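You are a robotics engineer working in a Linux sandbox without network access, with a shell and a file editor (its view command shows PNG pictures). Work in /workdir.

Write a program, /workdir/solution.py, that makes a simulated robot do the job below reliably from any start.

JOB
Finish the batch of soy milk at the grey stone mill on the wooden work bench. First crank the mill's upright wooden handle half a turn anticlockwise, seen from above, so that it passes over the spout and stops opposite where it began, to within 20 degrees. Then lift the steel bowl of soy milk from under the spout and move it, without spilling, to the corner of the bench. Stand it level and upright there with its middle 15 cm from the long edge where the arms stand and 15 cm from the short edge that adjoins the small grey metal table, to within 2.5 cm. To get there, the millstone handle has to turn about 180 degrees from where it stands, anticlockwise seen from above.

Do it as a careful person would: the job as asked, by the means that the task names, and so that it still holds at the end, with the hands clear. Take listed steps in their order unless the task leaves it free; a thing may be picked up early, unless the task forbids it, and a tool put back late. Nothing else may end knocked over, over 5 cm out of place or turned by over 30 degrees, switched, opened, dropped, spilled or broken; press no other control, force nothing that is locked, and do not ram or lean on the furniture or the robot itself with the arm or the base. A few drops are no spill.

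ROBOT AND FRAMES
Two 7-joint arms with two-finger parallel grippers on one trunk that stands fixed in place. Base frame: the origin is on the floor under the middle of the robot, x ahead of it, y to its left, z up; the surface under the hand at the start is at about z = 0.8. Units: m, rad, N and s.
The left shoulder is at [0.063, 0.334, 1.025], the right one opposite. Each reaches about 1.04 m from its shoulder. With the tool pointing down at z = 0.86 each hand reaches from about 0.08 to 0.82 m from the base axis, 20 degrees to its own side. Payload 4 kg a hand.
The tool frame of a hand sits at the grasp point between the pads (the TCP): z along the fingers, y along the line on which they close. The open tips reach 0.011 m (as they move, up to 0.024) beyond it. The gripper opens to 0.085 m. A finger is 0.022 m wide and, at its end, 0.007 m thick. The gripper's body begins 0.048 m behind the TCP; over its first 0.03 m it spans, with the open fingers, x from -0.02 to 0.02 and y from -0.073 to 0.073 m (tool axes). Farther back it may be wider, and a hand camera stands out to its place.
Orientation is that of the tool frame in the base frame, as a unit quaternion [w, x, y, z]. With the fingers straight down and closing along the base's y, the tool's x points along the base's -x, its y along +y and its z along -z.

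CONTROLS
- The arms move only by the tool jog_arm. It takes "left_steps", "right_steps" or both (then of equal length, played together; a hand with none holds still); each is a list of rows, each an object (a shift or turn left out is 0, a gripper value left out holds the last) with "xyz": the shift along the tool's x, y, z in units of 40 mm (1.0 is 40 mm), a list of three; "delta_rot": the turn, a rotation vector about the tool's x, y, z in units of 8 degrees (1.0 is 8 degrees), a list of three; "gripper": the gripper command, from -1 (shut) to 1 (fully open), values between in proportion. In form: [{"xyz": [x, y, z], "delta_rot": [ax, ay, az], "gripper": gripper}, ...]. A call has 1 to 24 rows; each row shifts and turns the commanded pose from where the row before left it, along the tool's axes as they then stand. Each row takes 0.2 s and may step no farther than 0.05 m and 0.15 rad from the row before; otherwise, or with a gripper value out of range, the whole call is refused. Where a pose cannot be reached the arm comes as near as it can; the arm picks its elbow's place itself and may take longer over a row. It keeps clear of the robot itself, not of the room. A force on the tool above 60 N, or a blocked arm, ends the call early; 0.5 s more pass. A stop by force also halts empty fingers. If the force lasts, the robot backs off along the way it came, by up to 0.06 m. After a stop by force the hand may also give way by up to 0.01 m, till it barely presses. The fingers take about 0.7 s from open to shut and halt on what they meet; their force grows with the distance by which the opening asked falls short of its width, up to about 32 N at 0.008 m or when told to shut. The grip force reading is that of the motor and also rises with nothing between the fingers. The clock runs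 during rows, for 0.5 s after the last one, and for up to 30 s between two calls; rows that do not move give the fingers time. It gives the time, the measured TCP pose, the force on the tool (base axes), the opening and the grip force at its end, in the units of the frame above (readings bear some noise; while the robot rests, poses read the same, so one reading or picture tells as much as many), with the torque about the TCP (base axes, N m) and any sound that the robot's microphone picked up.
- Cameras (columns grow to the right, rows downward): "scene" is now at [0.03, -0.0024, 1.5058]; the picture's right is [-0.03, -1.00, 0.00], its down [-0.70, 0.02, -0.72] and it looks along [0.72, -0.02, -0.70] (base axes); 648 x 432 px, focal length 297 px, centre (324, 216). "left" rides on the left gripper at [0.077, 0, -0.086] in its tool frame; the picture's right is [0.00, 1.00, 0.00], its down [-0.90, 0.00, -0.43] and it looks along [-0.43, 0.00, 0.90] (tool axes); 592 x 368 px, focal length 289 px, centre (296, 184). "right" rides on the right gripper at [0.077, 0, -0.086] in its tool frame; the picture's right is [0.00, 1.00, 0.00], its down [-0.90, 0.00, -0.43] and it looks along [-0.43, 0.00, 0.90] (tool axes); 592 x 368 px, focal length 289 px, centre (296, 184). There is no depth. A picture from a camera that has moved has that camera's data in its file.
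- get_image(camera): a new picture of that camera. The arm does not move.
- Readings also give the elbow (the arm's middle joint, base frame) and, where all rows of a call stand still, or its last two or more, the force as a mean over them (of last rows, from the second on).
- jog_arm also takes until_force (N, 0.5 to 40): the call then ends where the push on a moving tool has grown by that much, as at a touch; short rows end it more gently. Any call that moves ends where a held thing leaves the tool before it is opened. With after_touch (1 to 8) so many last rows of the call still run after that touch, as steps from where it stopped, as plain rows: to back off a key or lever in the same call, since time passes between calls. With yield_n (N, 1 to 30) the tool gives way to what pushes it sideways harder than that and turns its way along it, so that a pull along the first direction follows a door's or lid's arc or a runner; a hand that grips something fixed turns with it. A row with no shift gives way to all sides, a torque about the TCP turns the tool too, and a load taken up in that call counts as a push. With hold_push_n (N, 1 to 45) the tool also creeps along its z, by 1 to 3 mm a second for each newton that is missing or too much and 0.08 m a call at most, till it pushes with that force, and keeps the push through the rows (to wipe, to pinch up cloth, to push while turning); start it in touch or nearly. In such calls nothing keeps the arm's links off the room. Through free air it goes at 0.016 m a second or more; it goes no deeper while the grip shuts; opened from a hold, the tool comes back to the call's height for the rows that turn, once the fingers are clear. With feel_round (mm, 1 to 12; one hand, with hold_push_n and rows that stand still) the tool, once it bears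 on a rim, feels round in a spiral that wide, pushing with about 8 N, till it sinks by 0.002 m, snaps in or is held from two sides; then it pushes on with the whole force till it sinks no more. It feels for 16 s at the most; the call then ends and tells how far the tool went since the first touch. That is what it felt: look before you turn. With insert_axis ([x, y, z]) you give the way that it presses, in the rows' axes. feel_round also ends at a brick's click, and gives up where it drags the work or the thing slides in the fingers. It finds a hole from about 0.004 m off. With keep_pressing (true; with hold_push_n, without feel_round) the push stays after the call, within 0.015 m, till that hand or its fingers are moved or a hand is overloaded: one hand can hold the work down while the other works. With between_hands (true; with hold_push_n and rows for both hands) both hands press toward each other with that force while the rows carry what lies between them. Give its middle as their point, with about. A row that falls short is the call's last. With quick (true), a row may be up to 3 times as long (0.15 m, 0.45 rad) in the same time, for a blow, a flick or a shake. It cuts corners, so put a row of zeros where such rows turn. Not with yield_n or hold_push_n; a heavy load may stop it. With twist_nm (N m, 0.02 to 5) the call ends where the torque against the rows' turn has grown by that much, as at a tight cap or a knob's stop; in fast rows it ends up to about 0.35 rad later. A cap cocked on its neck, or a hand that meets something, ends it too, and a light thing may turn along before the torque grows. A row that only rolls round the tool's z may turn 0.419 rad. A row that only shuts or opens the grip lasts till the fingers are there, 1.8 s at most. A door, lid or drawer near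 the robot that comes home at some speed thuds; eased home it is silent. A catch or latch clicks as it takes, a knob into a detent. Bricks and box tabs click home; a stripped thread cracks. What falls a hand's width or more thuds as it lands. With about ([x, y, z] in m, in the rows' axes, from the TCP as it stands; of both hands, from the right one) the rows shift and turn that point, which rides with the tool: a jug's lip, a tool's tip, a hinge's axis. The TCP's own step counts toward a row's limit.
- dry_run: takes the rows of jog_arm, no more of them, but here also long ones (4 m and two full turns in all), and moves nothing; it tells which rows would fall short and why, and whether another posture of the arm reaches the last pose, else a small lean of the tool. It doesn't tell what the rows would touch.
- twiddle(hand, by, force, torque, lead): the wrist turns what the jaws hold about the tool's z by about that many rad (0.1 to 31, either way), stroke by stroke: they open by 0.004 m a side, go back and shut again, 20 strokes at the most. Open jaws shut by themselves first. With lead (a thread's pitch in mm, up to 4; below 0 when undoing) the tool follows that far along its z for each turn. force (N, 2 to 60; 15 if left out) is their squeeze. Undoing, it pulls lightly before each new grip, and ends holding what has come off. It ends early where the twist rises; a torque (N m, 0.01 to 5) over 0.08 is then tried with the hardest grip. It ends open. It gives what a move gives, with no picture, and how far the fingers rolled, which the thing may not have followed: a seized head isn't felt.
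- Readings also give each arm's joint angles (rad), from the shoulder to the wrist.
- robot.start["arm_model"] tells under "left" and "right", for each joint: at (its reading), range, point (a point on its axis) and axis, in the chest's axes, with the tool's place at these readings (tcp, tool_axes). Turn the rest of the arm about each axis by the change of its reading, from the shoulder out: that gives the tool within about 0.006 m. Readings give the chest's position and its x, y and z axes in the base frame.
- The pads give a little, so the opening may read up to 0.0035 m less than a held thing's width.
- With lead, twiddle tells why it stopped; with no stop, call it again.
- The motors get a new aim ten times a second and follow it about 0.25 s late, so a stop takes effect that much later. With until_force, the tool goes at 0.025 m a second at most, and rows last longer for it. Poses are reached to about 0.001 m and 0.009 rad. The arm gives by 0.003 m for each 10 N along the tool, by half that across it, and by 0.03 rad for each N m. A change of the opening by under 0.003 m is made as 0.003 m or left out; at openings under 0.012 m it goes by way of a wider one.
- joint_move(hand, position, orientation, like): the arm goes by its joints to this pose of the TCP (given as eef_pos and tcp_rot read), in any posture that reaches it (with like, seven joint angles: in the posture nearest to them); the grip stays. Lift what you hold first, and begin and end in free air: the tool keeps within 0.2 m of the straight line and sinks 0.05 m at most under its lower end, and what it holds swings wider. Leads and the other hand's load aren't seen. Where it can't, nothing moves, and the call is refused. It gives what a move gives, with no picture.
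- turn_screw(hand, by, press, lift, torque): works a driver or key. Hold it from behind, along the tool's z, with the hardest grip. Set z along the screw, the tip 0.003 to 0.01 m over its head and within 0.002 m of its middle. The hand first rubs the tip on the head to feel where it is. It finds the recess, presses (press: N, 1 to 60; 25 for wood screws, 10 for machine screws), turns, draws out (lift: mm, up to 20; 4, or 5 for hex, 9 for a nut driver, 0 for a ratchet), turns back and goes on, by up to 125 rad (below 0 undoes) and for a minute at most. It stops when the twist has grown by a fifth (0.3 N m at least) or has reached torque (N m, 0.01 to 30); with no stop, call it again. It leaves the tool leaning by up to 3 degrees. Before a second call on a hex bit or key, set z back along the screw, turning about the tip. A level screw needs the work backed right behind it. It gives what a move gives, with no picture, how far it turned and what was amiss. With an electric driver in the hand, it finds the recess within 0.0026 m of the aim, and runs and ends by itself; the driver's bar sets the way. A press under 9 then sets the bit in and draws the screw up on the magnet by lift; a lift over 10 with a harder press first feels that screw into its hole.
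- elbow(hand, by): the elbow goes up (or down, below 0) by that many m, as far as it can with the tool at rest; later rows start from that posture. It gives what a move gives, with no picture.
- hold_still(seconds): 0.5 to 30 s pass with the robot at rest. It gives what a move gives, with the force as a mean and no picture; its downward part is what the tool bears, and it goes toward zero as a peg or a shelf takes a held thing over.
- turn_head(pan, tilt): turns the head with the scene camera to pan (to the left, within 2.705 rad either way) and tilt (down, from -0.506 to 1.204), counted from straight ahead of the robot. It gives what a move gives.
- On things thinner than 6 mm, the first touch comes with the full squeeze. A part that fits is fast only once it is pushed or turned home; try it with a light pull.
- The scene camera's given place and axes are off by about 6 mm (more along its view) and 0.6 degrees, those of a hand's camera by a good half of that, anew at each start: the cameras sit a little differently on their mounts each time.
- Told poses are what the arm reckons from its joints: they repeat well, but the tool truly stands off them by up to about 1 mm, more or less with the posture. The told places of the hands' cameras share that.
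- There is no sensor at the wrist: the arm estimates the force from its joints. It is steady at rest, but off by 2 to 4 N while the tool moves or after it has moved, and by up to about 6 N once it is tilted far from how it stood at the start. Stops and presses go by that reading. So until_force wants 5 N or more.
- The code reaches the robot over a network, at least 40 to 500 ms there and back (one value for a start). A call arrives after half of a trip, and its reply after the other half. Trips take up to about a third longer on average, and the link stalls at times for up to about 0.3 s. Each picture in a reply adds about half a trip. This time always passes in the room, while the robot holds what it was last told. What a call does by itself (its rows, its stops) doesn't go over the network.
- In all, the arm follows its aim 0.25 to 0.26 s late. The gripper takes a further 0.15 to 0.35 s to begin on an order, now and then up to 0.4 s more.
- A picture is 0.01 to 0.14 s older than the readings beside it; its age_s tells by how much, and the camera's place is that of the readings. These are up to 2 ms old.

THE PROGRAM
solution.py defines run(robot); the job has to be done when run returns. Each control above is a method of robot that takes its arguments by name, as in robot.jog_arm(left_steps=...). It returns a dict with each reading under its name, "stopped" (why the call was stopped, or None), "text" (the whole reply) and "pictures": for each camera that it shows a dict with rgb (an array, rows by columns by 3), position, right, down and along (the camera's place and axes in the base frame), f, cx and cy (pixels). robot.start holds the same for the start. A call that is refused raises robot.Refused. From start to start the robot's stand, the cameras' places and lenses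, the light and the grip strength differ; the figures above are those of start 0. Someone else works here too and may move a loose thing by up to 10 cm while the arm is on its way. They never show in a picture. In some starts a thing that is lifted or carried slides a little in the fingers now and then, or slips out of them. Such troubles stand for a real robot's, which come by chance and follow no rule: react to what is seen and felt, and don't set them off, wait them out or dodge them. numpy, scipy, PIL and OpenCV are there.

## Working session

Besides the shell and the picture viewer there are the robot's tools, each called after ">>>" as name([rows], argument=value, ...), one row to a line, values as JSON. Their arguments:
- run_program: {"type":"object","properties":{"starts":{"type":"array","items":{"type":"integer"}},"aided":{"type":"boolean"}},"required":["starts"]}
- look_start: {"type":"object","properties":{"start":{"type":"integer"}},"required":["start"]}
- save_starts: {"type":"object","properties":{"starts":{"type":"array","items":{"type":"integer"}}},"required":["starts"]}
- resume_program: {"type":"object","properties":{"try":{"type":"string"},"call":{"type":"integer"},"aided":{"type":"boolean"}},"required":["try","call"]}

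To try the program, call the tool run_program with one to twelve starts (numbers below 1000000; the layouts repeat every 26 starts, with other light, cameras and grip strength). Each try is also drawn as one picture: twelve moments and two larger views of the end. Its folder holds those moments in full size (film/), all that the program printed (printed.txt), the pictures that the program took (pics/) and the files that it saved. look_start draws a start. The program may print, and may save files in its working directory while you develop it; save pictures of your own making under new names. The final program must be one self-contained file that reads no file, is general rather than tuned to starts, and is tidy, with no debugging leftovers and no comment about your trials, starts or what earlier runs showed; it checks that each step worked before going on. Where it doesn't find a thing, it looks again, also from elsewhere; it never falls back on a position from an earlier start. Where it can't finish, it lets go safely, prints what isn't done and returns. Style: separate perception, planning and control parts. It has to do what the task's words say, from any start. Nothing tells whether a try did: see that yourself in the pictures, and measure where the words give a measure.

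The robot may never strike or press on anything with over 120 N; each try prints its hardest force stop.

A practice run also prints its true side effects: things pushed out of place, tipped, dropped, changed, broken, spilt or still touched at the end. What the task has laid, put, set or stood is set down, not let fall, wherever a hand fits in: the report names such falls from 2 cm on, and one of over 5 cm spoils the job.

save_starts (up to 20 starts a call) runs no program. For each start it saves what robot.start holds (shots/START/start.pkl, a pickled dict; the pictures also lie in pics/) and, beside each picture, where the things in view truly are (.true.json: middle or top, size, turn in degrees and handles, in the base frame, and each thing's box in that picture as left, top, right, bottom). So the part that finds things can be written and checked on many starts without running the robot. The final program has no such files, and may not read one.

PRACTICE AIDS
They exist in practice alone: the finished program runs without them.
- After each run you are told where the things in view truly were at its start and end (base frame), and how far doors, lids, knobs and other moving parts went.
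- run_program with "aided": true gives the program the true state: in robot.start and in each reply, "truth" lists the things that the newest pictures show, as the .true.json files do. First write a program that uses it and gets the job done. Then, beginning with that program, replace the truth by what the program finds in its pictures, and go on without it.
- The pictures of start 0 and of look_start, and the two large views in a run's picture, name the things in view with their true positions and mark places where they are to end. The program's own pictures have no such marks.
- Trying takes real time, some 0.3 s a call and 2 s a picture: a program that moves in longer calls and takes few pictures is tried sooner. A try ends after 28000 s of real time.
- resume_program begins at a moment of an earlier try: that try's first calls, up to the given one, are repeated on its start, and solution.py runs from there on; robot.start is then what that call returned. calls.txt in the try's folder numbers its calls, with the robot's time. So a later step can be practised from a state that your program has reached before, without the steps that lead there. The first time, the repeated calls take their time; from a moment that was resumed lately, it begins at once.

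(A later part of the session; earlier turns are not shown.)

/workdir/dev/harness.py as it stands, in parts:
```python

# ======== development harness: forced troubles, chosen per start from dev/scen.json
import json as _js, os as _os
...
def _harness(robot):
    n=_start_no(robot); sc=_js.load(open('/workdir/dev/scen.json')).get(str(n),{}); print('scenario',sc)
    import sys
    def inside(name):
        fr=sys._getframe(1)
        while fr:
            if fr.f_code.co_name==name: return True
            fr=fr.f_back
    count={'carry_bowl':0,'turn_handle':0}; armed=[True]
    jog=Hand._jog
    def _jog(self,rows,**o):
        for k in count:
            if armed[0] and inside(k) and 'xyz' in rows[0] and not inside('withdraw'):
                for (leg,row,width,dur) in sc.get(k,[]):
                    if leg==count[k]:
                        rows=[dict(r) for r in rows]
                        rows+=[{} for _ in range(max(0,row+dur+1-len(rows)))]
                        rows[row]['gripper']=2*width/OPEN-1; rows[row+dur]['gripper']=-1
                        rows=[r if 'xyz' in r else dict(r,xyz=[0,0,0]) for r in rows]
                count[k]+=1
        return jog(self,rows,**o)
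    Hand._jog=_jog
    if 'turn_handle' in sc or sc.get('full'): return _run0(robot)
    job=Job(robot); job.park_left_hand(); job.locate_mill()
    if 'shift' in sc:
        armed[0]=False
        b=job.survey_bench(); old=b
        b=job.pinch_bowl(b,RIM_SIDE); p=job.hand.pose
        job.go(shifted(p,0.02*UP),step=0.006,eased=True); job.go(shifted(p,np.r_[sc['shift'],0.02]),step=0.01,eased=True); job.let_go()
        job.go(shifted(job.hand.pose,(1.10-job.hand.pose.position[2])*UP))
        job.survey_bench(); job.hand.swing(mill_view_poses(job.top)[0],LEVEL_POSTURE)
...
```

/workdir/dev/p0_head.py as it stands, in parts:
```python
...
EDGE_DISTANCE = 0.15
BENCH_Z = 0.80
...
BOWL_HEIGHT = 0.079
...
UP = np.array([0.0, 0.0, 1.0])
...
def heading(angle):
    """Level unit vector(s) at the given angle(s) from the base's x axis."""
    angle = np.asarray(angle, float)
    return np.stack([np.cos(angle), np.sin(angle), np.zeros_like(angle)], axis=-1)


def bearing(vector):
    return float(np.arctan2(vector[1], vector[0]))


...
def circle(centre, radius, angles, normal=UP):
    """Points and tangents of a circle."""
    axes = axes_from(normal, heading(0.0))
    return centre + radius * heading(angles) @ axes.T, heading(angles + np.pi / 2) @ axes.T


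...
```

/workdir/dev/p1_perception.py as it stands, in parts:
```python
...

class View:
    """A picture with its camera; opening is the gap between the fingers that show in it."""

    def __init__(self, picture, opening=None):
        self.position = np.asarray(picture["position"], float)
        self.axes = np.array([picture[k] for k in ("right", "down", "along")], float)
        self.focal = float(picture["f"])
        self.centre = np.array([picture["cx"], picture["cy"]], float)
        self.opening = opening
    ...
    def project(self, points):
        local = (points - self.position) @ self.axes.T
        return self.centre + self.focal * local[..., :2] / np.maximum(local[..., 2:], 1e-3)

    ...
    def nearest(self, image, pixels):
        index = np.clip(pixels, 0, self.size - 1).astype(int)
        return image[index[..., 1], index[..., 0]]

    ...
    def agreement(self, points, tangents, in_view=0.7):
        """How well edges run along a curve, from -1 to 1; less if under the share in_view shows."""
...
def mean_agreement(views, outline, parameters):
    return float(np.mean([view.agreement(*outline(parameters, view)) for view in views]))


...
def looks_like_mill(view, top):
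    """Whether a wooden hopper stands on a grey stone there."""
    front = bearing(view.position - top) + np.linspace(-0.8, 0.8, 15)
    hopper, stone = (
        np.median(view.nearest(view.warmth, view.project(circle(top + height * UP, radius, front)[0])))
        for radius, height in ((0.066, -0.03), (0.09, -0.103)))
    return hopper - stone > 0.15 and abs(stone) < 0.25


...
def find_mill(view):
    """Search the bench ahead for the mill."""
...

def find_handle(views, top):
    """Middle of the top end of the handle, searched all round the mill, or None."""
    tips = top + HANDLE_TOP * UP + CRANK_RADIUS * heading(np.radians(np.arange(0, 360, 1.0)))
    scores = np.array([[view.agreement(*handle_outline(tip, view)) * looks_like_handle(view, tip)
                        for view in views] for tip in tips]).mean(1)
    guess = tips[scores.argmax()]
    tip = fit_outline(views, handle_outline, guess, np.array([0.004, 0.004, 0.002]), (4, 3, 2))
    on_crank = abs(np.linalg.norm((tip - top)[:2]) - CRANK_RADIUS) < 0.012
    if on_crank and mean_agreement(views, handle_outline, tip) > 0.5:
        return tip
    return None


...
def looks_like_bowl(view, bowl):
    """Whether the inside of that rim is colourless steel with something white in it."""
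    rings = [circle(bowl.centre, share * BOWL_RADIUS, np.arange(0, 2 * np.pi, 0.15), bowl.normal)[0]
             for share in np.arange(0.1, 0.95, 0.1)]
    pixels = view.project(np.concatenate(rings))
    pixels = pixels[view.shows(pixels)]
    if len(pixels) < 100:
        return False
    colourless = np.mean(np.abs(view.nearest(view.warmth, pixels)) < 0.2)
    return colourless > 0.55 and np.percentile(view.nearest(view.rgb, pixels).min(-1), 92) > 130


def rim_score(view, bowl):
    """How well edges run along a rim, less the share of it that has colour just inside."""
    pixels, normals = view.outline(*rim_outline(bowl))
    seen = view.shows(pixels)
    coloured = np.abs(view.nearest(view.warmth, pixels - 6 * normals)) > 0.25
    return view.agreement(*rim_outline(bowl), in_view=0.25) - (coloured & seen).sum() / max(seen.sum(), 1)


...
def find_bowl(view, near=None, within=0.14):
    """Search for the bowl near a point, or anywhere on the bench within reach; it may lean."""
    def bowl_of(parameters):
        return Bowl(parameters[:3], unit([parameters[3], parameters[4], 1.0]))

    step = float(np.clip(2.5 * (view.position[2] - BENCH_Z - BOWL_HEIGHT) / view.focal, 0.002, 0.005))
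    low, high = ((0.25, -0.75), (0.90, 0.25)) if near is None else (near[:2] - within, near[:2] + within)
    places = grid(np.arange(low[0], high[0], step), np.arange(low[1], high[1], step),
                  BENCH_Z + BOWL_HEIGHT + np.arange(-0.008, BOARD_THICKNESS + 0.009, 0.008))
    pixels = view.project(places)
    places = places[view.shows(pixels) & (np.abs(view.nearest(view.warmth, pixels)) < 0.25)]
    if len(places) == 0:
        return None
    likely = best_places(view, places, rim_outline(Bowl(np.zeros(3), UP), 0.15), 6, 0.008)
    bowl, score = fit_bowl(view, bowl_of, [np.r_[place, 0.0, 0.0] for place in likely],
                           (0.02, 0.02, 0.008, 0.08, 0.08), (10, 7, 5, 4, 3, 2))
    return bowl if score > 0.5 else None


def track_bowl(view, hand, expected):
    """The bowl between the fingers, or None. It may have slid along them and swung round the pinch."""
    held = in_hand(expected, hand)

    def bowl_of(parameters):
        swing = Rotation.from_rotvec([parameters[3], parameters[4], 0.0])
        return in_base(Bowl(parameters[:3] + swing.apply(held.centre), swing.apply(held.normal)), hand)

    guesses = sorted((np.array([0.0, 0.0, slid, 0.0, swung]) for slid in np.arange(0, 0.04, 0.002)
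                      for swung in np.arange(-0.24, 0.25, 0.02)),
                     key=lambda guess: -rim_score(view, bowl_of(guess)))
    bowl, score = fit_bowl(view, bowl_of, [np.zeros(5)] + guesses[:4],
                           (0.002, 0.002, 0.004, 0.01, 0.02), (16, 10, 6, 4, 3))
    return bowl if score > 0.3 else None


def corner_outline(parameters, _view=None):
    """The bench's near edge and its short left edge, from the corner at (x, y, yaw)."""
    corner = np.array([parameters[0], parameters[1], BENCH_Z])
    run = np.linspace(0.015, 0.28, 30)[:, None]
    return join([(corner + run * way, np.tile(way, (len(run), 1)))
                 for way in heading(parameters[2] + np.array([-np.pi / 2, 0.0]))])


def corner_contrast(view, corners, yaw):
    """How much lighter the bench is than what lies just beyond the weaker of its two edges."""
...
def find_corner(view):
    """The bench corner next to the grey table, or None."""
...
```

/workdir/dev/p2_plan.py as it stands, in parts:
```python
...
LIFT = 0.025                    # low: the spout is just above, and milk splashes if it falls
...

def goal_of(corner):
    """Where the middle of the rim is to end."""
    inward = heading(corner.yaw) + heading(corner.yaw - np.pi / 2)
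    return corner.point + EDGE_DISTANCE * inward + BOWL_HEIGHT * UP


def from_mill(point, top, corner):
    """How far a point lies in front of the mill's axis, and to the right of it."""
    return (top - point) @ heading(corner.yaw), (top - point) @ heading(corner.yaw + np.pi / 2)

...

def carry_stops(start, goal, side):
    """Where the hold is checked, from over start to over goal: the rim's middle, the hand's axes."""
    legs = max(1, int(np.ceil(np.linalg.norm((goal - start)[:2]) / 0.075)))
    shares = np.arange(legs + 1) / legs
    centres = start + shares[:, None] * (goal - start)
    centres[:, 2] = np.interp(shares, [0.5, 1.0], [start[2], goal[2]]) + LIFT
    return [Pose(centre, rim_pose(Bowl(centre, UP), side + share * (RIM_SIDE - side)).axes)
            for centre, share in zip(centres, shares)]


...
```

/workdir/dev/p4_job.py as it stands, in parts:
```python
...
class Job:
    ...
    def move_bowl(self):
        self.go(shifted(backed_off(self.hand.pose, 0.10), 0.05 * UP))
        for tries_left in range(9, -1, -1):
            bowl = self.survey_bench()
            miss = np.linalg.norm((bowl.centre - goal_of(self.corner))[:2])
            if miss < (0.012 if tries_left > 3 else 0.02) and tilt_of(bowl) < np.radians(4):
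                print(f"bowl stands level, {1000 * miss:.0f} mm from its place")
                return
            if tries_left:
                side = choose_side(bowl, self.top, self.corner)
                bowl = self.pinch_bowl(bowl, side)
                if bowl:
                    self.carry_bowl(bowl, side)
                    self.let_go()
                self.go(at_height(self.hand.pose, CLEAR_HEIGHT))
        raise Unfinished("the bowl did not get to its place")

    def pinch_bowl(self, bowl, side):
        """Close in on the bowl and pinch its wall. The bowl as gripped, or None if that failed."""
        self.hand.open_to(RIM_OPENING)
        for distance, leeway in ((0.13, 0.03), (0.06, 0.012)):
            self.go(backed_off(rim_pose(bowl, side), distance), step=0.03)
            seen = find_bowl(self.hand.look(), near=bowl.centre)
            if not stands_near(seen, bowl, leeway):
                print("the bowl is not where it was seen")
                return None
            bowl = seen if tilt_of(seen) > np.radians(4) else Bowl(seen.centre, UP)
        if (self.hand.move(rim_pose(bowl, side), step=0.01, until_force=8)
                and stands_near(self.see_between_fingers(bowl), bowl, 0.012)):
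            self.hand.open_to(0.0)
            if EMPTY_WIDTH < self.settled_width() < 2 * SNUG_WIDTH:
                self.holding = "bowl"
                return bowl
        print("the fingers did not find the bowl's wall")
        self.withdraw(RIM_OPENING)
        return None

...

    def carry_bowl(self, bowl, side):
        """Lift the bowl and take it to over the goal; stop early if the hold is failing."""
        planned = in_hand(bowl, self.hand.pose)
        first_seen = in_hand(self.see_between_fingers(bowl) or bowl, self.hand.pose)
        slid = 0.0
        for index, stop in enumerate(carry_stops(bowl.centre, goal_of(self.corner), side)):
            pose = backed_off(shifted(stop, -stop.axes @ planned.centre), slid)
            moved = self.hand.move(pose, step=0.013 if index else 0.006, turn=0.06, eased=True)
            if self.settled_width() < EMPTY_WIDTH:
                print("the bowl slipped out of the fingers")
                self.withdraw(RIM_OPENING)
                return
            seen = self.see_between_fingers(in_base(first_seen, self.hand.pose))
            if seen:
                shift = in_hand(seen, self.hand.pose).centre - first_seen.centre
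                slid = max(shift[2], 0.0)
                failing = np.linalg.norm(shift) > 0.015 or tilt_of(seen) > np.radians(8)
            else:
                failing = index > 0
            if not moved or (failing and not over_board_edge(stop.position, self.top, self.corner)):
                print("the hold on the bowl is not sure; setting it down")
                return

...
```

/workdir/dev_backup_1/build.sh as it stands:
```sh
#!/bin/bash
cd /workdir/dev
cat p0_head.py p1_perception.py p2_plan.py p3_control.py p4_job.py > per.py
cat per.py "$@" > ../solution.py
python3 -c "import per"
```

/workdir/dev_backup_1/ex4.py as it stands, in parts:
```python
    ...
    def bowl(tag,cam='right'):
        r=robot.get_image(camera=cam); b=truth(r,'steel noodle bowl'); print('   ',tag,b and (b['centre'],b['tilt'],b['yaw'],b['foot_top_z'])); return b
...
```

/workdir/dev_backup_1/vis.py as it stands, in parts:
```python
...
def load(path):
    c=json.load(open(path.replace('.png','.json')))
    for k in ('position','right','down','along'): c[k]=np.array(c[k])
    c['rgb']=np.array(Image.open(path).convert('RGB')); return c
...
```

```bash
cd /workdir/dev && python3 - <<'E'
def sub(path, old, new):
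    s=open(path).read(); assert s.count(old)==1,(path,old,s.count(old)); open(path,'w').write(s.replace(old,new))
sub('p2_plan.py','''def goal_of(corner):
    """Where the middle of the rim is to end."""
    inward = heading(corner.yaw) + heading(corner.yaw - np.pi / 2)
    return corner.point + EDGE_DISTANCE * inward + BOWL_HEIGHT * UP
''','''def goal_of(corner):
    """The point of the bench on which the bowl is to stand."""
    return corner.point + EDGE_DISTANCE * (heading(corner.yaw) + heading(corner.yaw - np.pi / 2))


def way_to_goal(bowl, corner):
    """The level shift that the bowl still needs; the camera's own offset cancels out of it."""
    return (goal_of(corner) - bowl.centre) * [1.0, 1.0, 0.0]
''')
sub('p2_plan.py','''def carry_stops(start, goal, side):
    """Where the hold is checked, from over start to over goal: the rim's middle, the hand's axes."""
    legs = max(1, int(np.ceil(np.linalg.norm((goal - start)[:2]) / 0.075)))
    shares = np.arange(legs + 1) / legs
    centres = start + shares[:, None] * (goal - start)
    centres[:, 2] = np.interp(shares, [0.5, 1.0], [start[2], goal[2]]) + LIFT
''','''def carry_stops(start, way, side):
    """Where the hold is checked along the way, lift included: the rim's middle, the hand's axes."""
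    legs = max(1, int(np.ceil(np.linalg.norm(way) / 0.075)))
    shares = np.arange(legs + 1) / legs
    centres = start + shares[:, None] * way
    centres[:, 2] = np.interp(shares, [0.5, 1.0], [start[2], BENCH_Z + BOWL_HEIGHT]) + LIFT
''')
sub('p4_job.py','''            miss = np.linalg.norm((bowl.centre - goal_of(self.corner))[:2])
''','''            way = way_to_goal(bowl, self.corner)
            miss = np.linalg.norm(way)
''')
sub('p4_job.py','self.carry_bowl(bowl, side)','self.carry_bowl(bowl, way, side)')
sub('p4_job.py','def carry_bowl(self, bowl, side):','def carry_bowl(self, bowl, way, side):')
sub('p4_job.py','carry_stops(bowl.centre, goal_of(self.corner), side)','carry_stops(bowl.centre, way, side)')
sub('p4_job.py','((0.13, 0.03), (0.06, 0.012))','((0.13, 0.022), (0.06, 0.012))')
E
./build.sh; cat > test11.py <<'E'
from test7 import *
def do(d):
    L=pickle.load(open(d+'/log.pkl','rb')); G=[e for e in L if e['name']=='get_image']
    py=[t for t in L[2]['truth'] if t['name']=='steel noodle bowl'][0]['centre'][1]
    v=View(G[0]['pic'],0.085); top=find_mill(v); front=bearing(v.position-top)+np.linspace(-.8,.8,15)
    hop,st=(np.median(v.nearest(v.warmth,v.project(circle(top+h*UP,r,front)[0]))) for r,h in((0.066,-0.03),(0.09,-0.103)))
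    tip=top+[0,0.152,-0.012]; px=v.project(tip+np.linspace(-0.005,-0.07,15)[:,None]*UP); r,g,_=np.median(v.nearest(v.rgb,px),axis=0); hw=np.median(v.nearest(v.warmth,px))
    ma=mean_agreement([v],mill_outline,top)
    S=[e for e in G if e['who'][0]=='survey_bench'][0]; v=View(S['pic'],0.085); c=find_corner(v); b=find_bowl(v)
    along=c.point+np.linspace(.05,.28,20)[:,None]*heading(c.yaw); left=heading(c.yaw+np.pi/2)
    wood,table=(np.median(v.nearest(v.warmth,v.project(along+o*left))) for o in(-.015,.07))
    cc=corner_contrast(v,c.point[None],c.yaw)[0]; ca=v.agreement(*corner_outline([*c.point[:2],c.yaw]))
    bw=np.median(v.nearest(v.warmth,v.project(circle(b.centre,0.08,np.arange(0,6.28,.1))[0])))
    A=[e for e in G if e['who'][0]=='pinch_bowl'][0]; v=View(A['pic'],0.046); b2=find_bowl(v,b.centre)
    return [st,hop-st,hw,g/r,ma,table,wood-table,cc,ca,bw,np.linalg.norm(b2.centre-b.centre)*10]
if __name__=='__main__':
  R=np.array(Pool(2).map(do,sorted(glob.glob('/workdir/runs/01[02]_*')+glob.glob('/workdir/runs/009_*')+glob.glob('/workdir/runs/011_start7'))))
  for n,c in zip('stone(<.25) hopper-stone(>.15) handle(>.15) g/r(>.4) millagree(>.35) table(<.15) wood-table(>.04) contrast(>.2) cornersharp(>.6) bowlwarm(<.2) survey-close(dm)'.split(),R.T): print(f'{n:22s} mean {c.mean():.3f} sd {c.std():.3f} min {c.min():.3f} max {c.max():.3f}')
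E
OMP_NUM_THREADS=1 python3 test11.py
```

```text
stone(<.25)            mean 0.019 sd 0.023 min -0.020 max 0.082
hopper-stone(>.15)     mean 0.517 sd 0.009 min 0.480 max 0.528
handle(>.15)           mean 0.425 sd 0.030 min 0.371 max 0.493
g/r(>.4)               mean 0.723 sd 0.032 min 0.656 max 0.782
millagree(>.35)        mean 0.820 sd 0.015 min 0.793 max 0.847
table(<.15)            mean -0.004 sd 0.023 min -0.039 max 0.060
wood-table(>.04)       mean 0.292 sd 0.017 min 0.261 max 0.321
contrast(>.2)          mean 0.487 sd 0.025 min 0.399 max 0.500
cornersharp(>.6)       mean 0.948 sd 0.031 min 0.888 max 0.987
bowlwarm(<.2)          mean 0.069 sd 0.025 min 0.030 max 0.140
survey-close(dm)       mean 0.033 sd 0.011 min 0.012 max 0.062
```

```bash
cd /workdir/dev && python3 - <<'E'
def sub(path, old, new,n=1):
    s=open(path).read(); assert s.count(old)==n,(path,old,s.count(old)); open(path,'w').write(s.replace(old,new))
sub('p1_perception.py','class View:','''GREY = 0.25                     # steel and stone show less warmth than this, wood shows more


class View:''')
sub('p1_perception.py','abs(stone) < 0.25','abs(stone) < GREY')
sub('p1_perception.py','pixels)) < 0.2)','pixels)) < GREY)')
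sub('p1_perception.py','normals)) > 0.25','normals)) > GREY')
sub('p1_perception.py','pixels)) < 0.25)]','pixels)) < GREY)]')
sub('harness.py',"    if 'turn_handle' in sc","""    G=globals()
    for name,fails in sc.get('blind',{}).items():
        def wrap_(f,fails=fails,n=None):
            n=[0]
            def g(*a,**k):
                n[0]+=1
                return None if n[0] in fails else f(*a,**k)
            return g
        G[name]=wrap_(G[name])
    if 'turn_handle' in sc""")
import json
json.dump({
"0":{"full":1,"blind":{"find_mill":[1,2],"find_handle":[1,2,4],"find_bowl":[1,2,3]}},
"1":{"full":1,"blind":{"find_mill":[1],"find_handle":[3,4],"find_corner":[1,2]}},
"2":{"full":1,"blind":{"track_bowl":[1,3,4,5,6],"find_corner":[1,2,3]}},
"3":{"turn_handle":[[3,2,0.085,9]]},
"4":{"turn_handle":[[6,7,0.085,4]]},
"5":{"carry_bowl":[[2,8,0.06,8]]},
"6":{"carry_bowl":[[3,3,0.085,8]]},
"7":{"blind":{"find_bowl":[1,2,3,4]}},
},open('scen.json','w'))
E
./build.sh devwrap.py harness.py
```

```text
(no output)
```

>>> run_program(starts=[0,1,2,3,4,5,6,7], aided=true)

```text
start 0: the program ran to its end; ended at 42 s after 22 calls; force stops 0; side effects: none; picture: runs/013_start0/film.png
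truly, at the start (base frame, m): millstone handle middle [0.925, -0.205, 1.044], turned to 180.0 degrees (shut 0.0, open 360.0); steel noodle bowl middle [0.68, -0.21, 0.856], turned 90.0 degrees; hand vacuum power button middle [0.406, 0.1, 0.897], slid to -0.0 (shut 0.0, open 0.002); hand vacuum middle [0.486, 0.1, 0.821], turned -180.0 degrees
truly, at the end (base frame, m): millstone handle middle [0.925, -0.205, 1.044], turned to 180.0 degrees (shut 0.0, open 360.0); steel noodle bowl middle [0.68, -0.21, 0.856], turned 90.0 degrees; bean millstone middle [0.831, -0.21, 0.99], turned -90.0 degrees; can crusher lever middle [0.945, 0.062, 0.94], turned to -0.0 degrees (shut 0.0, open 100.0); hand vacuum power button middle [0.406, 0.1, 0.897], slid to -0.0 (shut 0.0, open 0.002)
truly, parts that move: millstone handle turns from 0 (shut) to 360 (open) degrees: 180 at the start, 180 to 180 on the way, 180 at the end; hand vacuum power button slides from 0 (shut) to 2 (open) mm: -0 at the start, -0 to -0 on the way, -0 at the end; can crusher lever turns from 0 (shut) to 100 (open) degrees: -0 at the start, -0 to -0 on the way, -0 at the end
scenario {'full': 1, 'blind': {'find_mill': [1, 2], 'find_handle': [1, 2, 4], 'find_bowl': [1, 2, 3]}}
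stopped: the hand did not get to [ 0.766 -0.044  1.148]; not done: crank the mill half a turn, stand the bowl on the bench corner

start 1: the program ran to its end; ended at 99 s after 45 calls; force stops 0; side effects: none; picture: runs/013_start1/film.png
truly, at the start (base frame, m): millstone handle middle [0.925, -0.305, 1.044], turned to 180.0 degrees (shut 0.0, open 360.0); steel noodle bowl middle [0.68, -0.31, 0.856], turned 90.0 degrees; hand vacuum power button middle [0.406, 0.0, 0.897], slid to -0.0 (shut 0.0, open 0.002); hand vacuum middle [0.486, 0.0, 0.821], turned -180.0 degrees
truly, at the end (base frame, m): millstone handle middle [0.925, -0.314, 1.044], turned to 356.9 degrees (shut 0.0, open 360.0); steel noodle bowl middle [0.68, -0.31, 0.856], turned 90.0 degrees; work bench top [0.685, -1.05, 0.8], turned -90.0 degrees
truly, parts that move: millstone handle turns from 0 (shut) to 360 (open) degrees: 180 at the start, 180 to 356.9 on the way, 356.9 at the end; hand vacuum power button slides from 0 (shut) to 2 (open) mm: -0 at the start, -0 to -0 on the way, -0 at the end; can crusher lever turns from 0 (shut) to 100 (open) degrees: -0 at the start, -0 to -0 on the way, -0 at the end; tofu press lever turns from 0 (shut) to 85 (open) degrees: -0 at the start, -0 to -0 on the way, -0 at the end
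scenario {'full': 1, 'blind': {'find_mill': [1], 'find_handle': [3, 4], 'find_corner': [1, 2]}}
handle turned by 176 degrees
stopped: the bench corner was not found; not done: stand the bowl on the bench corner

start 2: the program ran to its end; ended at 193 s after 108 calls; force stops 0; side effects: none; picture: runs/013_start2/film.png
truly, at the start (base frame, m): millstone handle middle [0.925, -0.255, 1.044], turned to 180.0 degrees (shut 0.0, open 360.0); steel noodle bowl middle [0.68, -0.26, 0.856], turned 90.0 degrees; hand vacuum power button middle [0.406, 0.05, 0.897], slid to -0.0 (shut 0.0, open 0.002); hand vacuum middle [0.486, 0.05, 0.821], turned -180.0 degrees
truly, at the end (base frame, m): millstone handle middle [0.925, -0.265, 1.044], turned to 355.7 degrees (shut 0.0, open 360.0); steel noodle bowl middle [0.402, -0.196, 0.84], turned 90.0 degrees; hand vacuum power button middle [0.406, 0.05, 0.897], slid to -0.0 (shut 0.0, open 0.002)
truly, parts that move: millstone handle turns from 0 (shut) to 360 (open) degrees: 180 at the start, 180 to 355.7 on the way, 355.7 at the end; hand vacuum power button slides from 0 (shut) to 2 (open) mm: -0 at the start, -0 to -0 on the way, -0 at the end; can crusher lever turns from 0 (shut) to 100 (open) degrees: -0 at the start, -0 to -0 on the way, -0 at the end; juice press lever turns from 0 (shut) to 85 (open) degrees: -0 at the start, -0 to -0 on the way, -0 at the end
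scenario {'full': 1, 'blind': {'track_bowl': [1, 3, 4, 5, 6], 'find_corner': [1, 2, 3]}}
handle turned by 178 degrees
the fingers did not find the bowl's wall
the hold on the bowl is not sure; setting it down
the fingers did not find the bowl's wall
bowl stands level, 3 mm from its place

start 3: the program ran to its end; ended at 102 s after 57 calls; force stops 0; side effects: none; picture: runs/013_start3/film.png
truly, at the start (base frame, m): millstone handle middle [0.925, -0.205, 1.044], turned to 180.0 degrees (shut 0.0, open 360.0); steel noodle bowl middle [0.68, -0.21, 0.856], turned 90.0 degrees; hand vacuum power button middle [0.406, 0.1, 0.897], slid to -0.0 (shut 0.0, open 0.002)
truly, at the end (base frame, m): millstone handle middle [0.925, -0.214, 1.044], turned to 357.1 degrees (shut 0.0, open 360.0); steel noodle bowl middle [0.403, -0.15, 0.84], turned 90.0 degrees; hand vacuum power button middle [0.406, 0.1, 0.897], slid to -0.0 (shut 0.0, open 0.002)
truly, parts that move: millstone handle turns from 0 (shut) to 360 (open) degrees: 180 at the start, 180 to 357.1 on the way, 357.1 at the end; hand vacuum power button slides from 0 (shut) to 2 (open) mm: -0 at the start, -0 to -0 on the way, -0 at the end; can crusher lever turns from 0 (shut) to 100 (open) degrees: -0 at the start, -0 to -0 on the way, -0 at the end; tofu press lever turns from 0 (shut) to 85 (open) degrees: -0 at the start, -0 to -0 on the way, -0 at the end
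scenario {'turn_handle': [[3, 2, 0.085, 9]]}
handle turned by 177 degrees
bowl stands level, 4 mm from its place

start 4: the program ran to its end; ended at 124 s after 57 calls; force stops 0; side effects: none; picture: runs/013_start4/film.png
truly, at the start (base frame, m): millstone handle middle [0.925, -0.305, 1.044], turned to 180.0 degrees (shut 0.0, open 360.0); steel noodle bowl middle [0.68, -0.31, 0.856], turned 90.0 degrees; hand vacuum power button middle [0.406, 0.0, 0.897], slid to -0.0 (shut 0.0, open 0.002)
truly, at the end (base frame, m): millstone handle middle [0.925, -0.314, 1.044], turned to 354.1 degrees (shut 0.0, open 360.0); steel noodle bowl middle [0.401, -0.247, 0.84], turned 90.0 degrees; hand vacuum power button middle [0.406, 0.0, 0.897], slid to -0.0 (shut 0.0, open 0.002)
truly, parts that move: millstone handle turns from 0 (shut) to 360 (open) degrees: 180 at the start, 180 to 354.1 on the way, 354.1 at the end; hand vacuum power button slides from 0 (shut) to 2 (open) mm: -0 at the start, -0 to -0 on the way, -0 at the end; can crusher lever turns from 0 (shut) to 100 (open) degrees: -0 at the start, -0 to -0 on the way, -0 at the end; tofu press lever turns from 0 (shut) to 85 (open) degrees: -0 at the start, -0 to -0 on the way, -0 at the end
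scenario {'turn_handle': [[6, 7, 0.085, 4]]}
handle turned by 175 degrees
bowl stands level, 3 mm from its place

start 5: the program ran to its end; ended at 96 s after 55 calls; force stops 0; side effects: none; picture: runs/013_start5/film.png
truly, at the start (base frame, m): millstone handle middle [0.925, -0.255, 1.044], turned to 180.0 degrees (shut 0.0, open 360.0); steel noodle bowl middle [0.68, -0.26, 0.856], turned 90.0 degrees; hand vacuum power button middle [0.406, 0.05, 0.897], slid to -0.0 (shut 0.0, open 0.002); hand vacuum middle [0.486, 0.05, 0.821], turned -180.0 degrees
truly, at the end (base frame, m): millstone handle middle [0.925, -0.255, 1.044], turned to 180.0 degrees (shut 0.0, open 360.0); steel noodle bowl middle [0.397, -0.201, 0.84], turned 90.0 degrees; hand vacuum power button middle [0.406, 0.05, 0.897], slid to -0.0 (shut 0.0, open 0.002)
truly, parts that move: millstone handle turns from 0 (shut) to 360 (open) degrees: 180 at the start, 180 to 180 on the way, 180 at the end; hand vacuum power button slides from 0 (shut) to 2 (open) mm: -0 at the start, -0 to -0 on the way, -0 at the end
scenario {'carry_bowl': [[2, 8, 0.06, 8]]}
the hold on the bowl is not sure; setting it down
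bowl stands level, 5 mm from its place

start 6: the program ran to its end; ended at 96 s after 54 calls; force stops 0; side effects: none; picture: runs/013_start6/film.png
truly, at the start (base frame, m): millstone handle middle [0.925, -0.205, 1.044], turned to 180.0 degrees (shut 0.0, open 360.0); steel noodle bowl middle [0.68, -0.21, 0.856], turned 90.0 degrees; hand vacuum power button middle [0.406, 0.1, 0.897], slid to -0.0 (shut 0.0, open 0.002); hand vacuum middle [0.486, 0.1, 0.821], turned -180.0 degrees
truly, at the end (base frame, m): millstone handle middle [0.925, -0.205, 1.044], turned to 180.0 degrees (shut 0.0, open 360.0); steel noodle bowl middle [0.392, -0.145, 0.84], turned 126.0 degrees; hand vacuum power button middle [0.406, 0.1, 0.897], slid to -0.0 (shut 0.0, open 0.002)
truly, parts that move: millstone handle turns from 0 (shut) to 360 (open) degrees: 180 at the start, 180 to 180 on the way, 180 at the end; hand vacuum power button slides from 0 (shut) to 2 (open) mm: -0 at the start, -0 to -0 on the way, -0 at the end
scenario {'carry_bowl': [[3, 3, 0.085, 8]]}
the hold on the bowl is not sure; setting it down
bowl stands level, 9 mm from its place

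start 7: the program ran to its end; ended at 31 s after 12 calls; force stops 0; side effects: none; picture: runs/013_start7/film.png
truly, at the start (base frame, m): millstone handle middle [0.925, -0.305, 1.044], turned to 180.0 degrees (shut 0.0, open 360.0); steel noodle bowl middle [0.68, -0.31, 0.856], turned 90.0 degrees; hand vacuum power button middle [0.406, 0.0, 0.897], slid to -0.0 (shut 0.0, open 0.002); hand vacuum middle [0.486, 0.0, 0.821], turned -180.0 degrees
truly, at the end (base frame, m): millstone handle middle [0.925, -0.305, 1.044], turned to 180.0 degrees (shut 0.0, open 360.0); steel noodle bowl middle [0.68, -0.31, 0.856], turned 90.0 degrees; work bench top [0.685, -1.05, 0.8], turned -90.0 degrees
truly, parts that move: millstone handle turns from 0 (shut) to 360 (open) degrees: 180 at the start, 180 to 180 on the way, 180 at the end; hand vacuum power button slides from 0 (shut) to 2 (open) mm: -0 at the start, -0 to -0 on the way, -0 at the end
scenario {'blind': {'find_bowl': [1, 2, 3, 4]}}
stopped the bowl was not found
```

```bash
cd /workdir && cut -c1-220 runs/013_start0/log.txt | sed 's/F=\[[^]]*\]//; s/bowl=([^)]*)//'; python3 - <<'E'
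import pickle,cv2,numpy as np
L=pickle.load(open('runs/013_start0/log.pkl','rb')); print(L[-1]['text'].splitlines()[-2:])
L=[e for e in pickle.load(open('runs/013_start1/log.pkl','rb')) if e['name']=='get_image'][-4:]
ims=[e['pic']['rgb'] for e in L]
cv2.imwrite('tmp.png',np.vstack([np.hstack(ims[:2]),np.hstack(ims[2:])])[...,::-1])
E
grep -h "turn_handle\|locate" runs/013_start3/log.txt | grep jog | cut -c1-220 | sed 's/F=\[[^]]*\]//; s/bowl=([^)]*)//'; python3 -c "
import pickle;print(pickle.load(open('/workdir/shots/0/start.pkl','rb'))['arm_model']['right']['range'])"
```

```text
1 jog_a ['park_left_hand'] t=4.5 p=[0.3237, -0.1917, 1.2347]  w=0.0853 q=[0.6, -0.003, 0.122, 1.255, 0.0, 1.892, 2.663]  h=180.0  
2 joint ['locate_mill'] t=12.6 p=[0.5595, -0.28, 1.2401]  w=0.0853 q=[0.175, -0.124, -0.07, 2.349, -0.407, -0.656, 0.312]  h=180.0  
3 get_i ['locate_mill'] t=12.6 p=[0.5595, -0.28, 1.2401]  w=0.0853 q=[0.175, -0.124, -0.07, 2.349, -0.407, -0.656, 0.312]  h=180.0  
4 joint ['locate_mill'] t=16.4 p=[0.5404, -0.1195, 1.2794]  w=0.0853 q=[0.368, -0.028, -0.49, 1.998, -1.414, -0.862, 1.152]  h=180.0  
5 get_i ['locate_mill'] t=16.4 p=[0.5404, -0.1195, 1.2794]  w=0.0853 q=[0.368, -0.028, -0.49, 1.998, -1.414, -0.862, 1.152]  h=180.0  
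6 joint ['locate_mill'] t=22.3 p=[0.5404, -0.4496, 1.2803]  w=0.0853 q=[0.733, -0.459, 0.881, 2.159, 0.326, -0.126, 0.037]  h=180.0  
7 get_i ['locate_mill'] t=22.3 p=[0.5404, -0.4496, 1.2803]  w=0.0853 q=[0.733, -0.459, 0.881, 2.159, 0.326, -0.126, 0.037]  h=180.0  
8 jog_a ['locate_handle'] t=23.7 p=[0.5403, -0.4497, 1.2804]  w=0.0853 q=[0.731, -0.459, 0.881, 2.159, 0.326, -0.126, 0.037]  h=180.0  
9 jog_a ['locate_handle'] t=25.8 p=[0.654, -0.3101, 1.2246]  w=0.0853 q=[1.922, -0.29, 1.878, 2.189, 0.208, -0.648, 0.115]  h=180.0  
10 get_i ['locate_handle'] t=25.8 p=[0.654, -0.3101, 1.2246]  w=0.0853 q=[1.922, -0.29, 1.878, 2.189, 0.208, -0.648, 0.115]  h=180.0  
11 jog_a ['locate_handle'] t=28.7 p=[0.6635, -0.0824, 1.2038]  w=0.0853 q=[3.061, -0.925, 1.651, 1.854, -0.709, -1.796, 1.319]  h=180.0  
12 get_i ['locate_handle'] t=28.7 p=[0.6635, -0.0824, 1.2038]  w=0.0853 q=[3.061, -0.925, 1.651, 1.854, -0.709, -1.796, 1.319]  h=180.0  
13 jog_a ['locate_handle'] t=30.9 p=[0.6551, -0.3083, 1.2513]  w=0.0853 q=[2.042, -1.058, 1.063, 2.082, -0.897, -1.012, 1.798]  h=180.0  
14 get_i ['locate_handle'] t=30.9 p=[0.6551, -0.3083, 1.2513]  w=0.0853 q=[2.042, -1.058, 1.063, 2.082, -0.897, -1.012, 1.798]  h=180.0  
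15 jog_a ['locate_handle'] t=33.1 p=[0.6645, -0.0788, 1.2302]  w=0.0853 q=[3.051, -0.834, 1.635, 1.765, -0.852, -1.702, 1.375]  h=180.0  
16 get_i ['locate_handle'] t=33.1 p=[0.6645, -0.0788, 1.2302]  w=0.0853 q=[3.051, -0.834, 1.635, 1.765, -0.852, -1.702, 1.375]  h=180.0  
17 jog_a ['locate_handle'] t=36.0 p=[0.6554, -0.3101, 1.2739]  w=0.0853 q=[2.054, -1.025, 0.979, 1.963, -1.112, -1.044, 1.963]  h=180.0  
18 get_i ['locate_handle'] t=36.0 p=[0.6554, -0.3101, 1.2739]  w=0.0853 q=[2.054, -1.025, 0.979, 1.963, -1.112, -1.044, 1.963]  h=180.0  
19 jog_a ['locate_handle'] t=38.3 p=[0.6635, -0.0791, 1.2541]  w=0.0853 q=[3.026, -0.754, 1.613, 1.677, -0.99, -1.613, 1.452]  h=180.0  
20 get_i ['locate_handle'] t=38.3 p=[0.6635, -0.0791, 1.2541]  w=0.0853 q=[3.026, -0.754, 1.613, 1.677, -0.99, -1.613, 1.452]  h=180.0  
21 jog_a ['turn_handle'] t=40.6 p=[0.6642, -0.0802, 1.2541]  w=0.0645 q=[3.03, -0.756, 1.618, 1.672, -0.991, -1.618, 1.452]  h=180.0  
22 jog_a ['turn_handle'] t=41.8 p=[0.7017, -0.0675, 1.2146]  w=0.064 q=[3.061, -0.922, 1.62, 1.669, -0.798, -1.642, 1.461]  h=180.0  ['right hand out of reach, approa
['chest axes: [[1.0, 0.0, 0.0], [0.0, 1.0, 0.0], [0.0, 0.0, 1.0]]', 'head pan, tilt: [-0.028, 0.773]']
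4 jog_a ['locate_handle'] t=14.1 p=[0.5599, -0.2797, 1.24]  w=0.085 q=[0.204, -0.124, -0.044, 2.347, -0.415, -0.656, 0.325]  h=180.0  
5 jog_a ['locate_handle'] t=15.6 p=[0.6594, -0.3099, 1.2251]  w=0.085 q=[-0.084, 0.14, 0.04, 2.143, 0.459, -0.731, -0.351]  h=180.0  
7 jog_a ['locate_handle'] t=18.0 p=[0.6672, -0.0793, 1.205]  w=0.085 q=[1.162, 0.454, 0.546, 1.824, -1.21, -0.834, 0.705]  h=180.0  
9 jog_a ['turn_handle'] t=19.8 p=[0.6674, -0.08, 1.2048]  w=0.0644 q=[1.159, 0.452, 0.545, 1.826, -1.204, -0.833, 0.702]  h=180.0  
10 jog_a ['turn_handle'] t=21.1 p=[0.77, -0.0434, 1.1475]  w=0.0644 q=[0.972, 0.7, 0.515, 1.564, -1.136, -0.656, 0.597]  h=180.0  
11 jog_a ['turn_handle'] t=22.1 p=[0.8294, -0.0481, 1.1447]  w=0.0644 q=[0.867, 0.789, 0.517, 1.391, -1.147, -0.553, 0.627]  h=180.0  
13 jog_a ['turn_handle'] t=23.5 p=[0.8679, -0.0544, 1.1394]  w=0.0644 q=[0.805, 0.862, 0.525, 1.258, -1.21, -0.494, 0.695]  h=180.0  
14 jog_a ['turn_handle'] t=28.8 p=[0.9273, -0.0576, 1.1356]  w=0.0246 q=[0.695, 0.972, 0.504, 1.012, -1.391, -0.408, 0.888]  h=180.0  
15 jog_a ['turn_handle'] t=29.6 p=[0.9273, -0.0576, 1.1356]  w=0.0246 q=[0.695, 0.972, 0.504, 1.011, -1.393, -0.408, 0.892]  h=180.0  
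16 jog_a ['turn_handle'] t=32.5 p=[0.8198, -0.0958, 1.1355]  w=0.0246 q=[0.628, 0.665, 0.314, 1.616, -0.499, -0.614, 0.199]  h=221.4  
17 jog_a ['turn_handle'] t=35.5 p=[0.7688, -0.2014, 1.1356]  w=0.0246 q=[0.23, 0.504, 0.127, 1.911, 0.161, -0.778, -0.169]  h=266.6  
18 jog_a ['turn_handle'] t=38.5 p=[0.8188, -0.3136, 1.1357]  w=0.0246 q=[-0.164, 0.618, 0.052, 1.677, 0.812, -0.836, -0.604]  h=313.9  
19 jog_a ['turn_handle'] t=41.4 p=[0.9266, -0.3559, 1.1358]  w=0.0273 q=[-0.267, 0.909, 0.042, 1.072, 1.251, -0.848, -1.091]  h=357.1  
22 jog_a ['locate_handle'] t=46.7 p=[0.8235, -0.419, 1.1438]  w=0.085 q=[-0.424, 0.728, 0.04, 1.419, 1.244, -1.021, -0.939]  h=357.1  
23 jog_a ['locate_handle'] t=48.7 p=[0.658, -0.3092, 1.2238]  w=0.085 q=[-0.124, 0.14, -0.009, 2.149, 0.44, -0.733, -0.325]  h=357.1  
25 jog_a ['locate_handle'] t=51.1 p=[0.6682, -0.0795, 1.2058]  w=0.085 q=[1.14, 0.45, 0.517, 1.819, -1.21, -0.845, 0.712]  h=357.1  
[[-3.05433, 3.05433], [-2.19911, 2.19911], [-3.05433, 3.05433], [0.03491, 2.53073], [-3.05433, 3.05433], [-2.04204, 2.04204], [-3.05433, 3.05433]]
```

View /workdir/tmp.png

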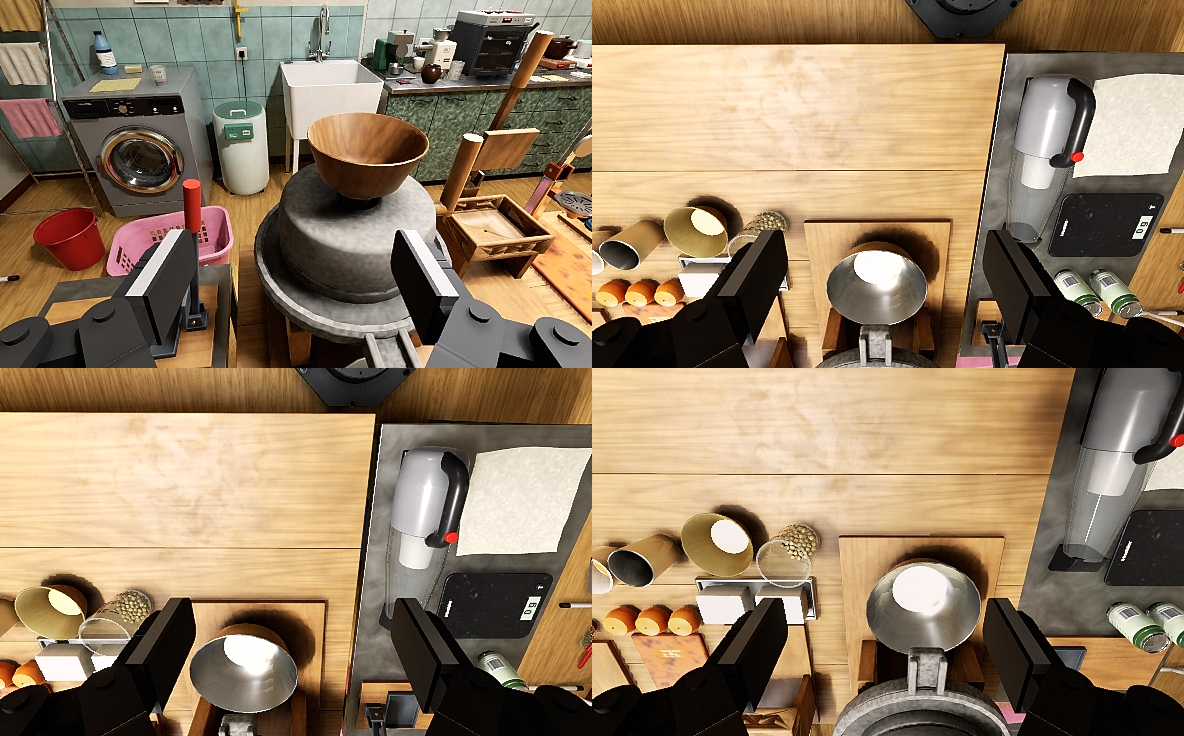

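```bash
cd /workdir && python3 - <<'E'
import pickle,glob,numpy as np,collections
np.set_printoptions(precision=2,suppress=True,linewidth=200)
D=collections.defaultdict(list)
for d in sorted(glob.glob('runs/010_*')+glob.glob('runs/009_*')+['runs/011_start7','runs/013_start3','runs/013_start4']):
    L=pickle.load(open(d+'/log.pkl','rb')); py=[t for t in L[2]['truth'] if t['name']=='steel noodle bowl'][0]['centre'][1]
    G=[e for e in L if e['name']=='get_image']
    for k,n in ((1,'viewA'),(2,'viewB'),(3,'ready')): D[n,py].append(G[k]['read']['right_joint angles'])
    S=[e for e in G if e['who'][0]=='survey_bench']; D['survey',py].append(S[0]['read']['right_joint angles']); D['surveyEnd',py].append(S[-1]['read']['right_joint angles'])
for k in sorted(D): q=np.array(D[k]); print(k,len(q),q.mean(0),'range',np.ptp(q,axis=0))
E
grep "survey_bench" runs/013_start1/log.txt runs/013_start7/log.txt runs/013_start2/log.txt| grep -v get_i | cut -c1-330 | sed 's/F=\[[^]]*\]//; s/bowl=([^)]*)//; s/runs.013_//' | head -18
```

```text
('ready', -0.31) 4 [ 0.91  0.77  0.84  1.59 -0.59 -0.43 -0.04] range [0.02 0.03 0.   0.05 0.04 0.03 0.03]
('ready', -0.26) 9 [ 0.94  0.81  0.77  1.49 -0.9  -0.42  0.26] range [0.16 0.07 0.28 0.05 0.1  0.15 0.25]
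('ready', -0.21) 4 [ 0.86  0.8   0.52  1.38 -1.15 -0.55  0.63] range [0.01 0.02 0.01 0.02 0.01 0.02 0.01]
('survey', -0.31) 4 [ 0.27 -0.08  0.15  1.37  0.01  1.85  3.03] range [0.24 0.02 0.28 0.02 0.03 0.01 0.06]
('survey', -0.26) 9 [-0.23 -0.05 -0.44  1.35 -0.02  1.84  2.93] range [0.13 0.01 0.12 0.01 0.01 0.01 0.04]
('survey', -0.21) 4 [ 0.12 -0.01 -0.31  1.31 -0.    1.84  2.71] range [0.06 0.03 0.12 0.03 0.01 0.   0.08]
('surveyEnd', -0.31) 4 [ 1.52 -0.24  1.    1.39  0.21  1.87  2.66] range [0.14 0.05 0.01 0.   0.04 0.02 0.13]
('surveyEnd', -0.26) 9 [-1.53  0.04 -1.9   1.31  0.04  1.84  2.78] range [0.12 0.04 0.14 0.01 0.04 0.01 0.02]
('surveyEnd', -0.21) 4 [-1.57 -0.09 -1.87  1.26 -0.09  1.85  2.82] range [0.03 0.05 0.11 0.02 0.06 0.01 0.08]
('viewA', -0.31) 4 [-0.1   0.18  0.4   2.09  0.89 -0.92 -0.71] range [0.05 0.02 0.04 0.03 0.02 0.01 0.02]
('viewA', -0.26) 9 [-0.08  0.15  0.22  2.13  0.69 -0.81 -0.54] range [0.1  0.04 0.13 0.04 0.04 0.04 0.04]
('viewA', -0.21) 4 [-0.04  0.13  0.09  2.15  0.45 -0.74 -0.35] range [0.12 0.03 0.12 0.02 0.03 0.02 0.03]
('viewB', -0.31) 4 [ 1.41  0.45  1.14  2.05 -0.75 -0.59  0.2 ] range [0.02 0.04 0.02 0.04 0.04 0.02 0.04]
('viewB', -0.26) 9 [ 1.35  0.47  0.93  1.94 -1.03 -0.66  0.46] range [0.27 0.12 0.42 0.04 0.1  0.18 0.2 ]
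('viewB', -0.21) 4 [ 1.16  0.45  0.55  1.83 -1.2  -0.83  0.69] range [0.03 0.03 0.02 0.02 0.04 0.01 0.04]
start1/log.txt:38 jog_a ['survey_bench'] t=81.2 p=[0.57, -0.1668, 1.3222]  w=0.0853 q=[1.297, -0.052, 0.496, 1.841, -1.597, -0.929, 1.422]  h=356.9  
start1/log.txt:39 joint ['survey_bench'] t=90.2 p=[0.3304, -0.2895, 1.2205]  w=0.0853 q=[0.195, -0.07, 0.047, 1.367, 0.002, 1.847, 2.99]  h=356.9  
start1/log.txt:41 jog_a ['survey_bench'] t=92.9 p=[0.3288, -0.2188, 1.1793]  w=0.0853 q=[0.295, -0.045, -0.086, 1.477, -0.005, 1.712, 2.763]  h=356.9  
start1/log.txt:43 jog_a ['survey_bench'] t=95.9 p=[0.4511, -0.3701, 1.2014]  w=0.0853 q=[-0.616, 0.281, -0.77, 1.105, 0.204, 1.822, 3.063]  h=356.9  
start1/log.txt:45 jog_a ['survey_bench'] t=98.8 p=[0.3366, -0.4622, 1.2535]  w=0.0853 q=[-1.496, 0.403, -1.775, 1.129, 0.449, 2.047, 3.058]  h=356.9  ['right hand out of reach, approached as far as the arm can: row 5 (row 5: joint 6, 7 at its end (1 is at the should
start7/log.txt:5 jog_a ['survey_bench'] t=15.5 p=[0.4598, -0.279, 1.2928]  w=0.0853 q=[-0.024, -0.511, -0.237, 2.351, -0.688, -0.286, 0.543]  h=180.0  
start7/log.txt:6 joint ['survey_bench'] t=23.4 p=[0.33, -0.291, 1.2201]  w=0.0853 q=[0.157, -0.072, 0.016, 1.368, 0.002, 1.845, 3.002]  h=180.0  
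start7/log.txt:8 jog_a ['survey_bench'] t=25.4 p=[0.3296, -0.2205, 1.1796]  w=0.0853 q=[0.257, -0.044, -0.119, 1.473, -0.002, 1.714, 2.766]  h=180.0  
start7/log.txt:10 jog_a ['survey_bench'] t=28.6 p=[0.4504, -0.3722, 1.1992]  w=0.0853 q=[-0.632, 0.286, -0.785, 1.11, 0.206, 1.822, 3.06]  h=180.0  
start7/log.txt:12 jog_a ['survey_bench'] t=31.1 p=[0.3365, -0.4629, 1.2543]  w=0.0853 q=[-1.503, 0.405, -1.784, 1.129, 0.449, 2.047, 3.067]  h=180.0  ['right hand out of reach, approached as far as the arm can: row 5 (row 5: joint 6, 7 at its end (1 is at the shoulde
start2/log.txt:28 jog_a ['survey_bench'] t=57.1 p=[0.5613, -0.1192, 1.259]  w=0.0851 q=[1.874, 0.206, 1.141, 2.042, -1.326, -0.878, 0.873]  h=355.7  
start2/log.txt:29 joint ['survey_bench'] t=65.8 p=[0.3298, -0.2433, 1.2204]  w=0.0851 q=[-0.143, -0.042, -0.419, 1.335, -0.016, 1.84, 2.862]  h=355.7  
start2/log.txt:31 jog_a ['survey_bench'] t=68.4 p=[0.3301, -0.1733, 1.1795]  w=0.0851 q=[-0.012, 0.026, -0.548, 1.41, 0.014, 1.717, 2.608]  h=355.7  
start2/log.txt:33 jog_a ['survey_bench'] t=70.7 p=[0.4505, -0.3237, 1.1987]  w=0.0851 q=[-0.246, 0.223, -0.36, 1.129, 0.079, 1.805, 3.056]  h=355.7  
start2/log.txt:35 jog_a ['survey_bench'] t=73.2 p=[0.3291, -0.423, 1.2607]  w=0.0851 q=[-1.55, 0.316, -1.791, 1.15, 0.346, 2.032, 3.053]  h=355.7  
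start2/log.txt:47 jog_a ['survey_bench'] t=93.8 p=[0.6396, -0.3782, 1.0994]  w=0.0851 q=[-0.634, 0.846, -1.168, 0.806, 0.469, 1.658, 2.646]  h=355.7  
start2/log.txt:48 jog_a ['survey_bench'] t=96.7 p=[0.3302, -0.2434, 1.2194]  w=0.0851 q=[-1.243, 0.173, -1.801, 1.325, 0.18, 1.848, 2.627]  h=355.7  
start2/log.txt:68 jog_a ['survey_bench'] t=128.4 p=[0.5689, -0.3646, 1.0999]  w=0.0849 q=[-0.845, 0.709, -1.241, 1.148, 0.358, 1.508, 2.615]  h=355.7  
```

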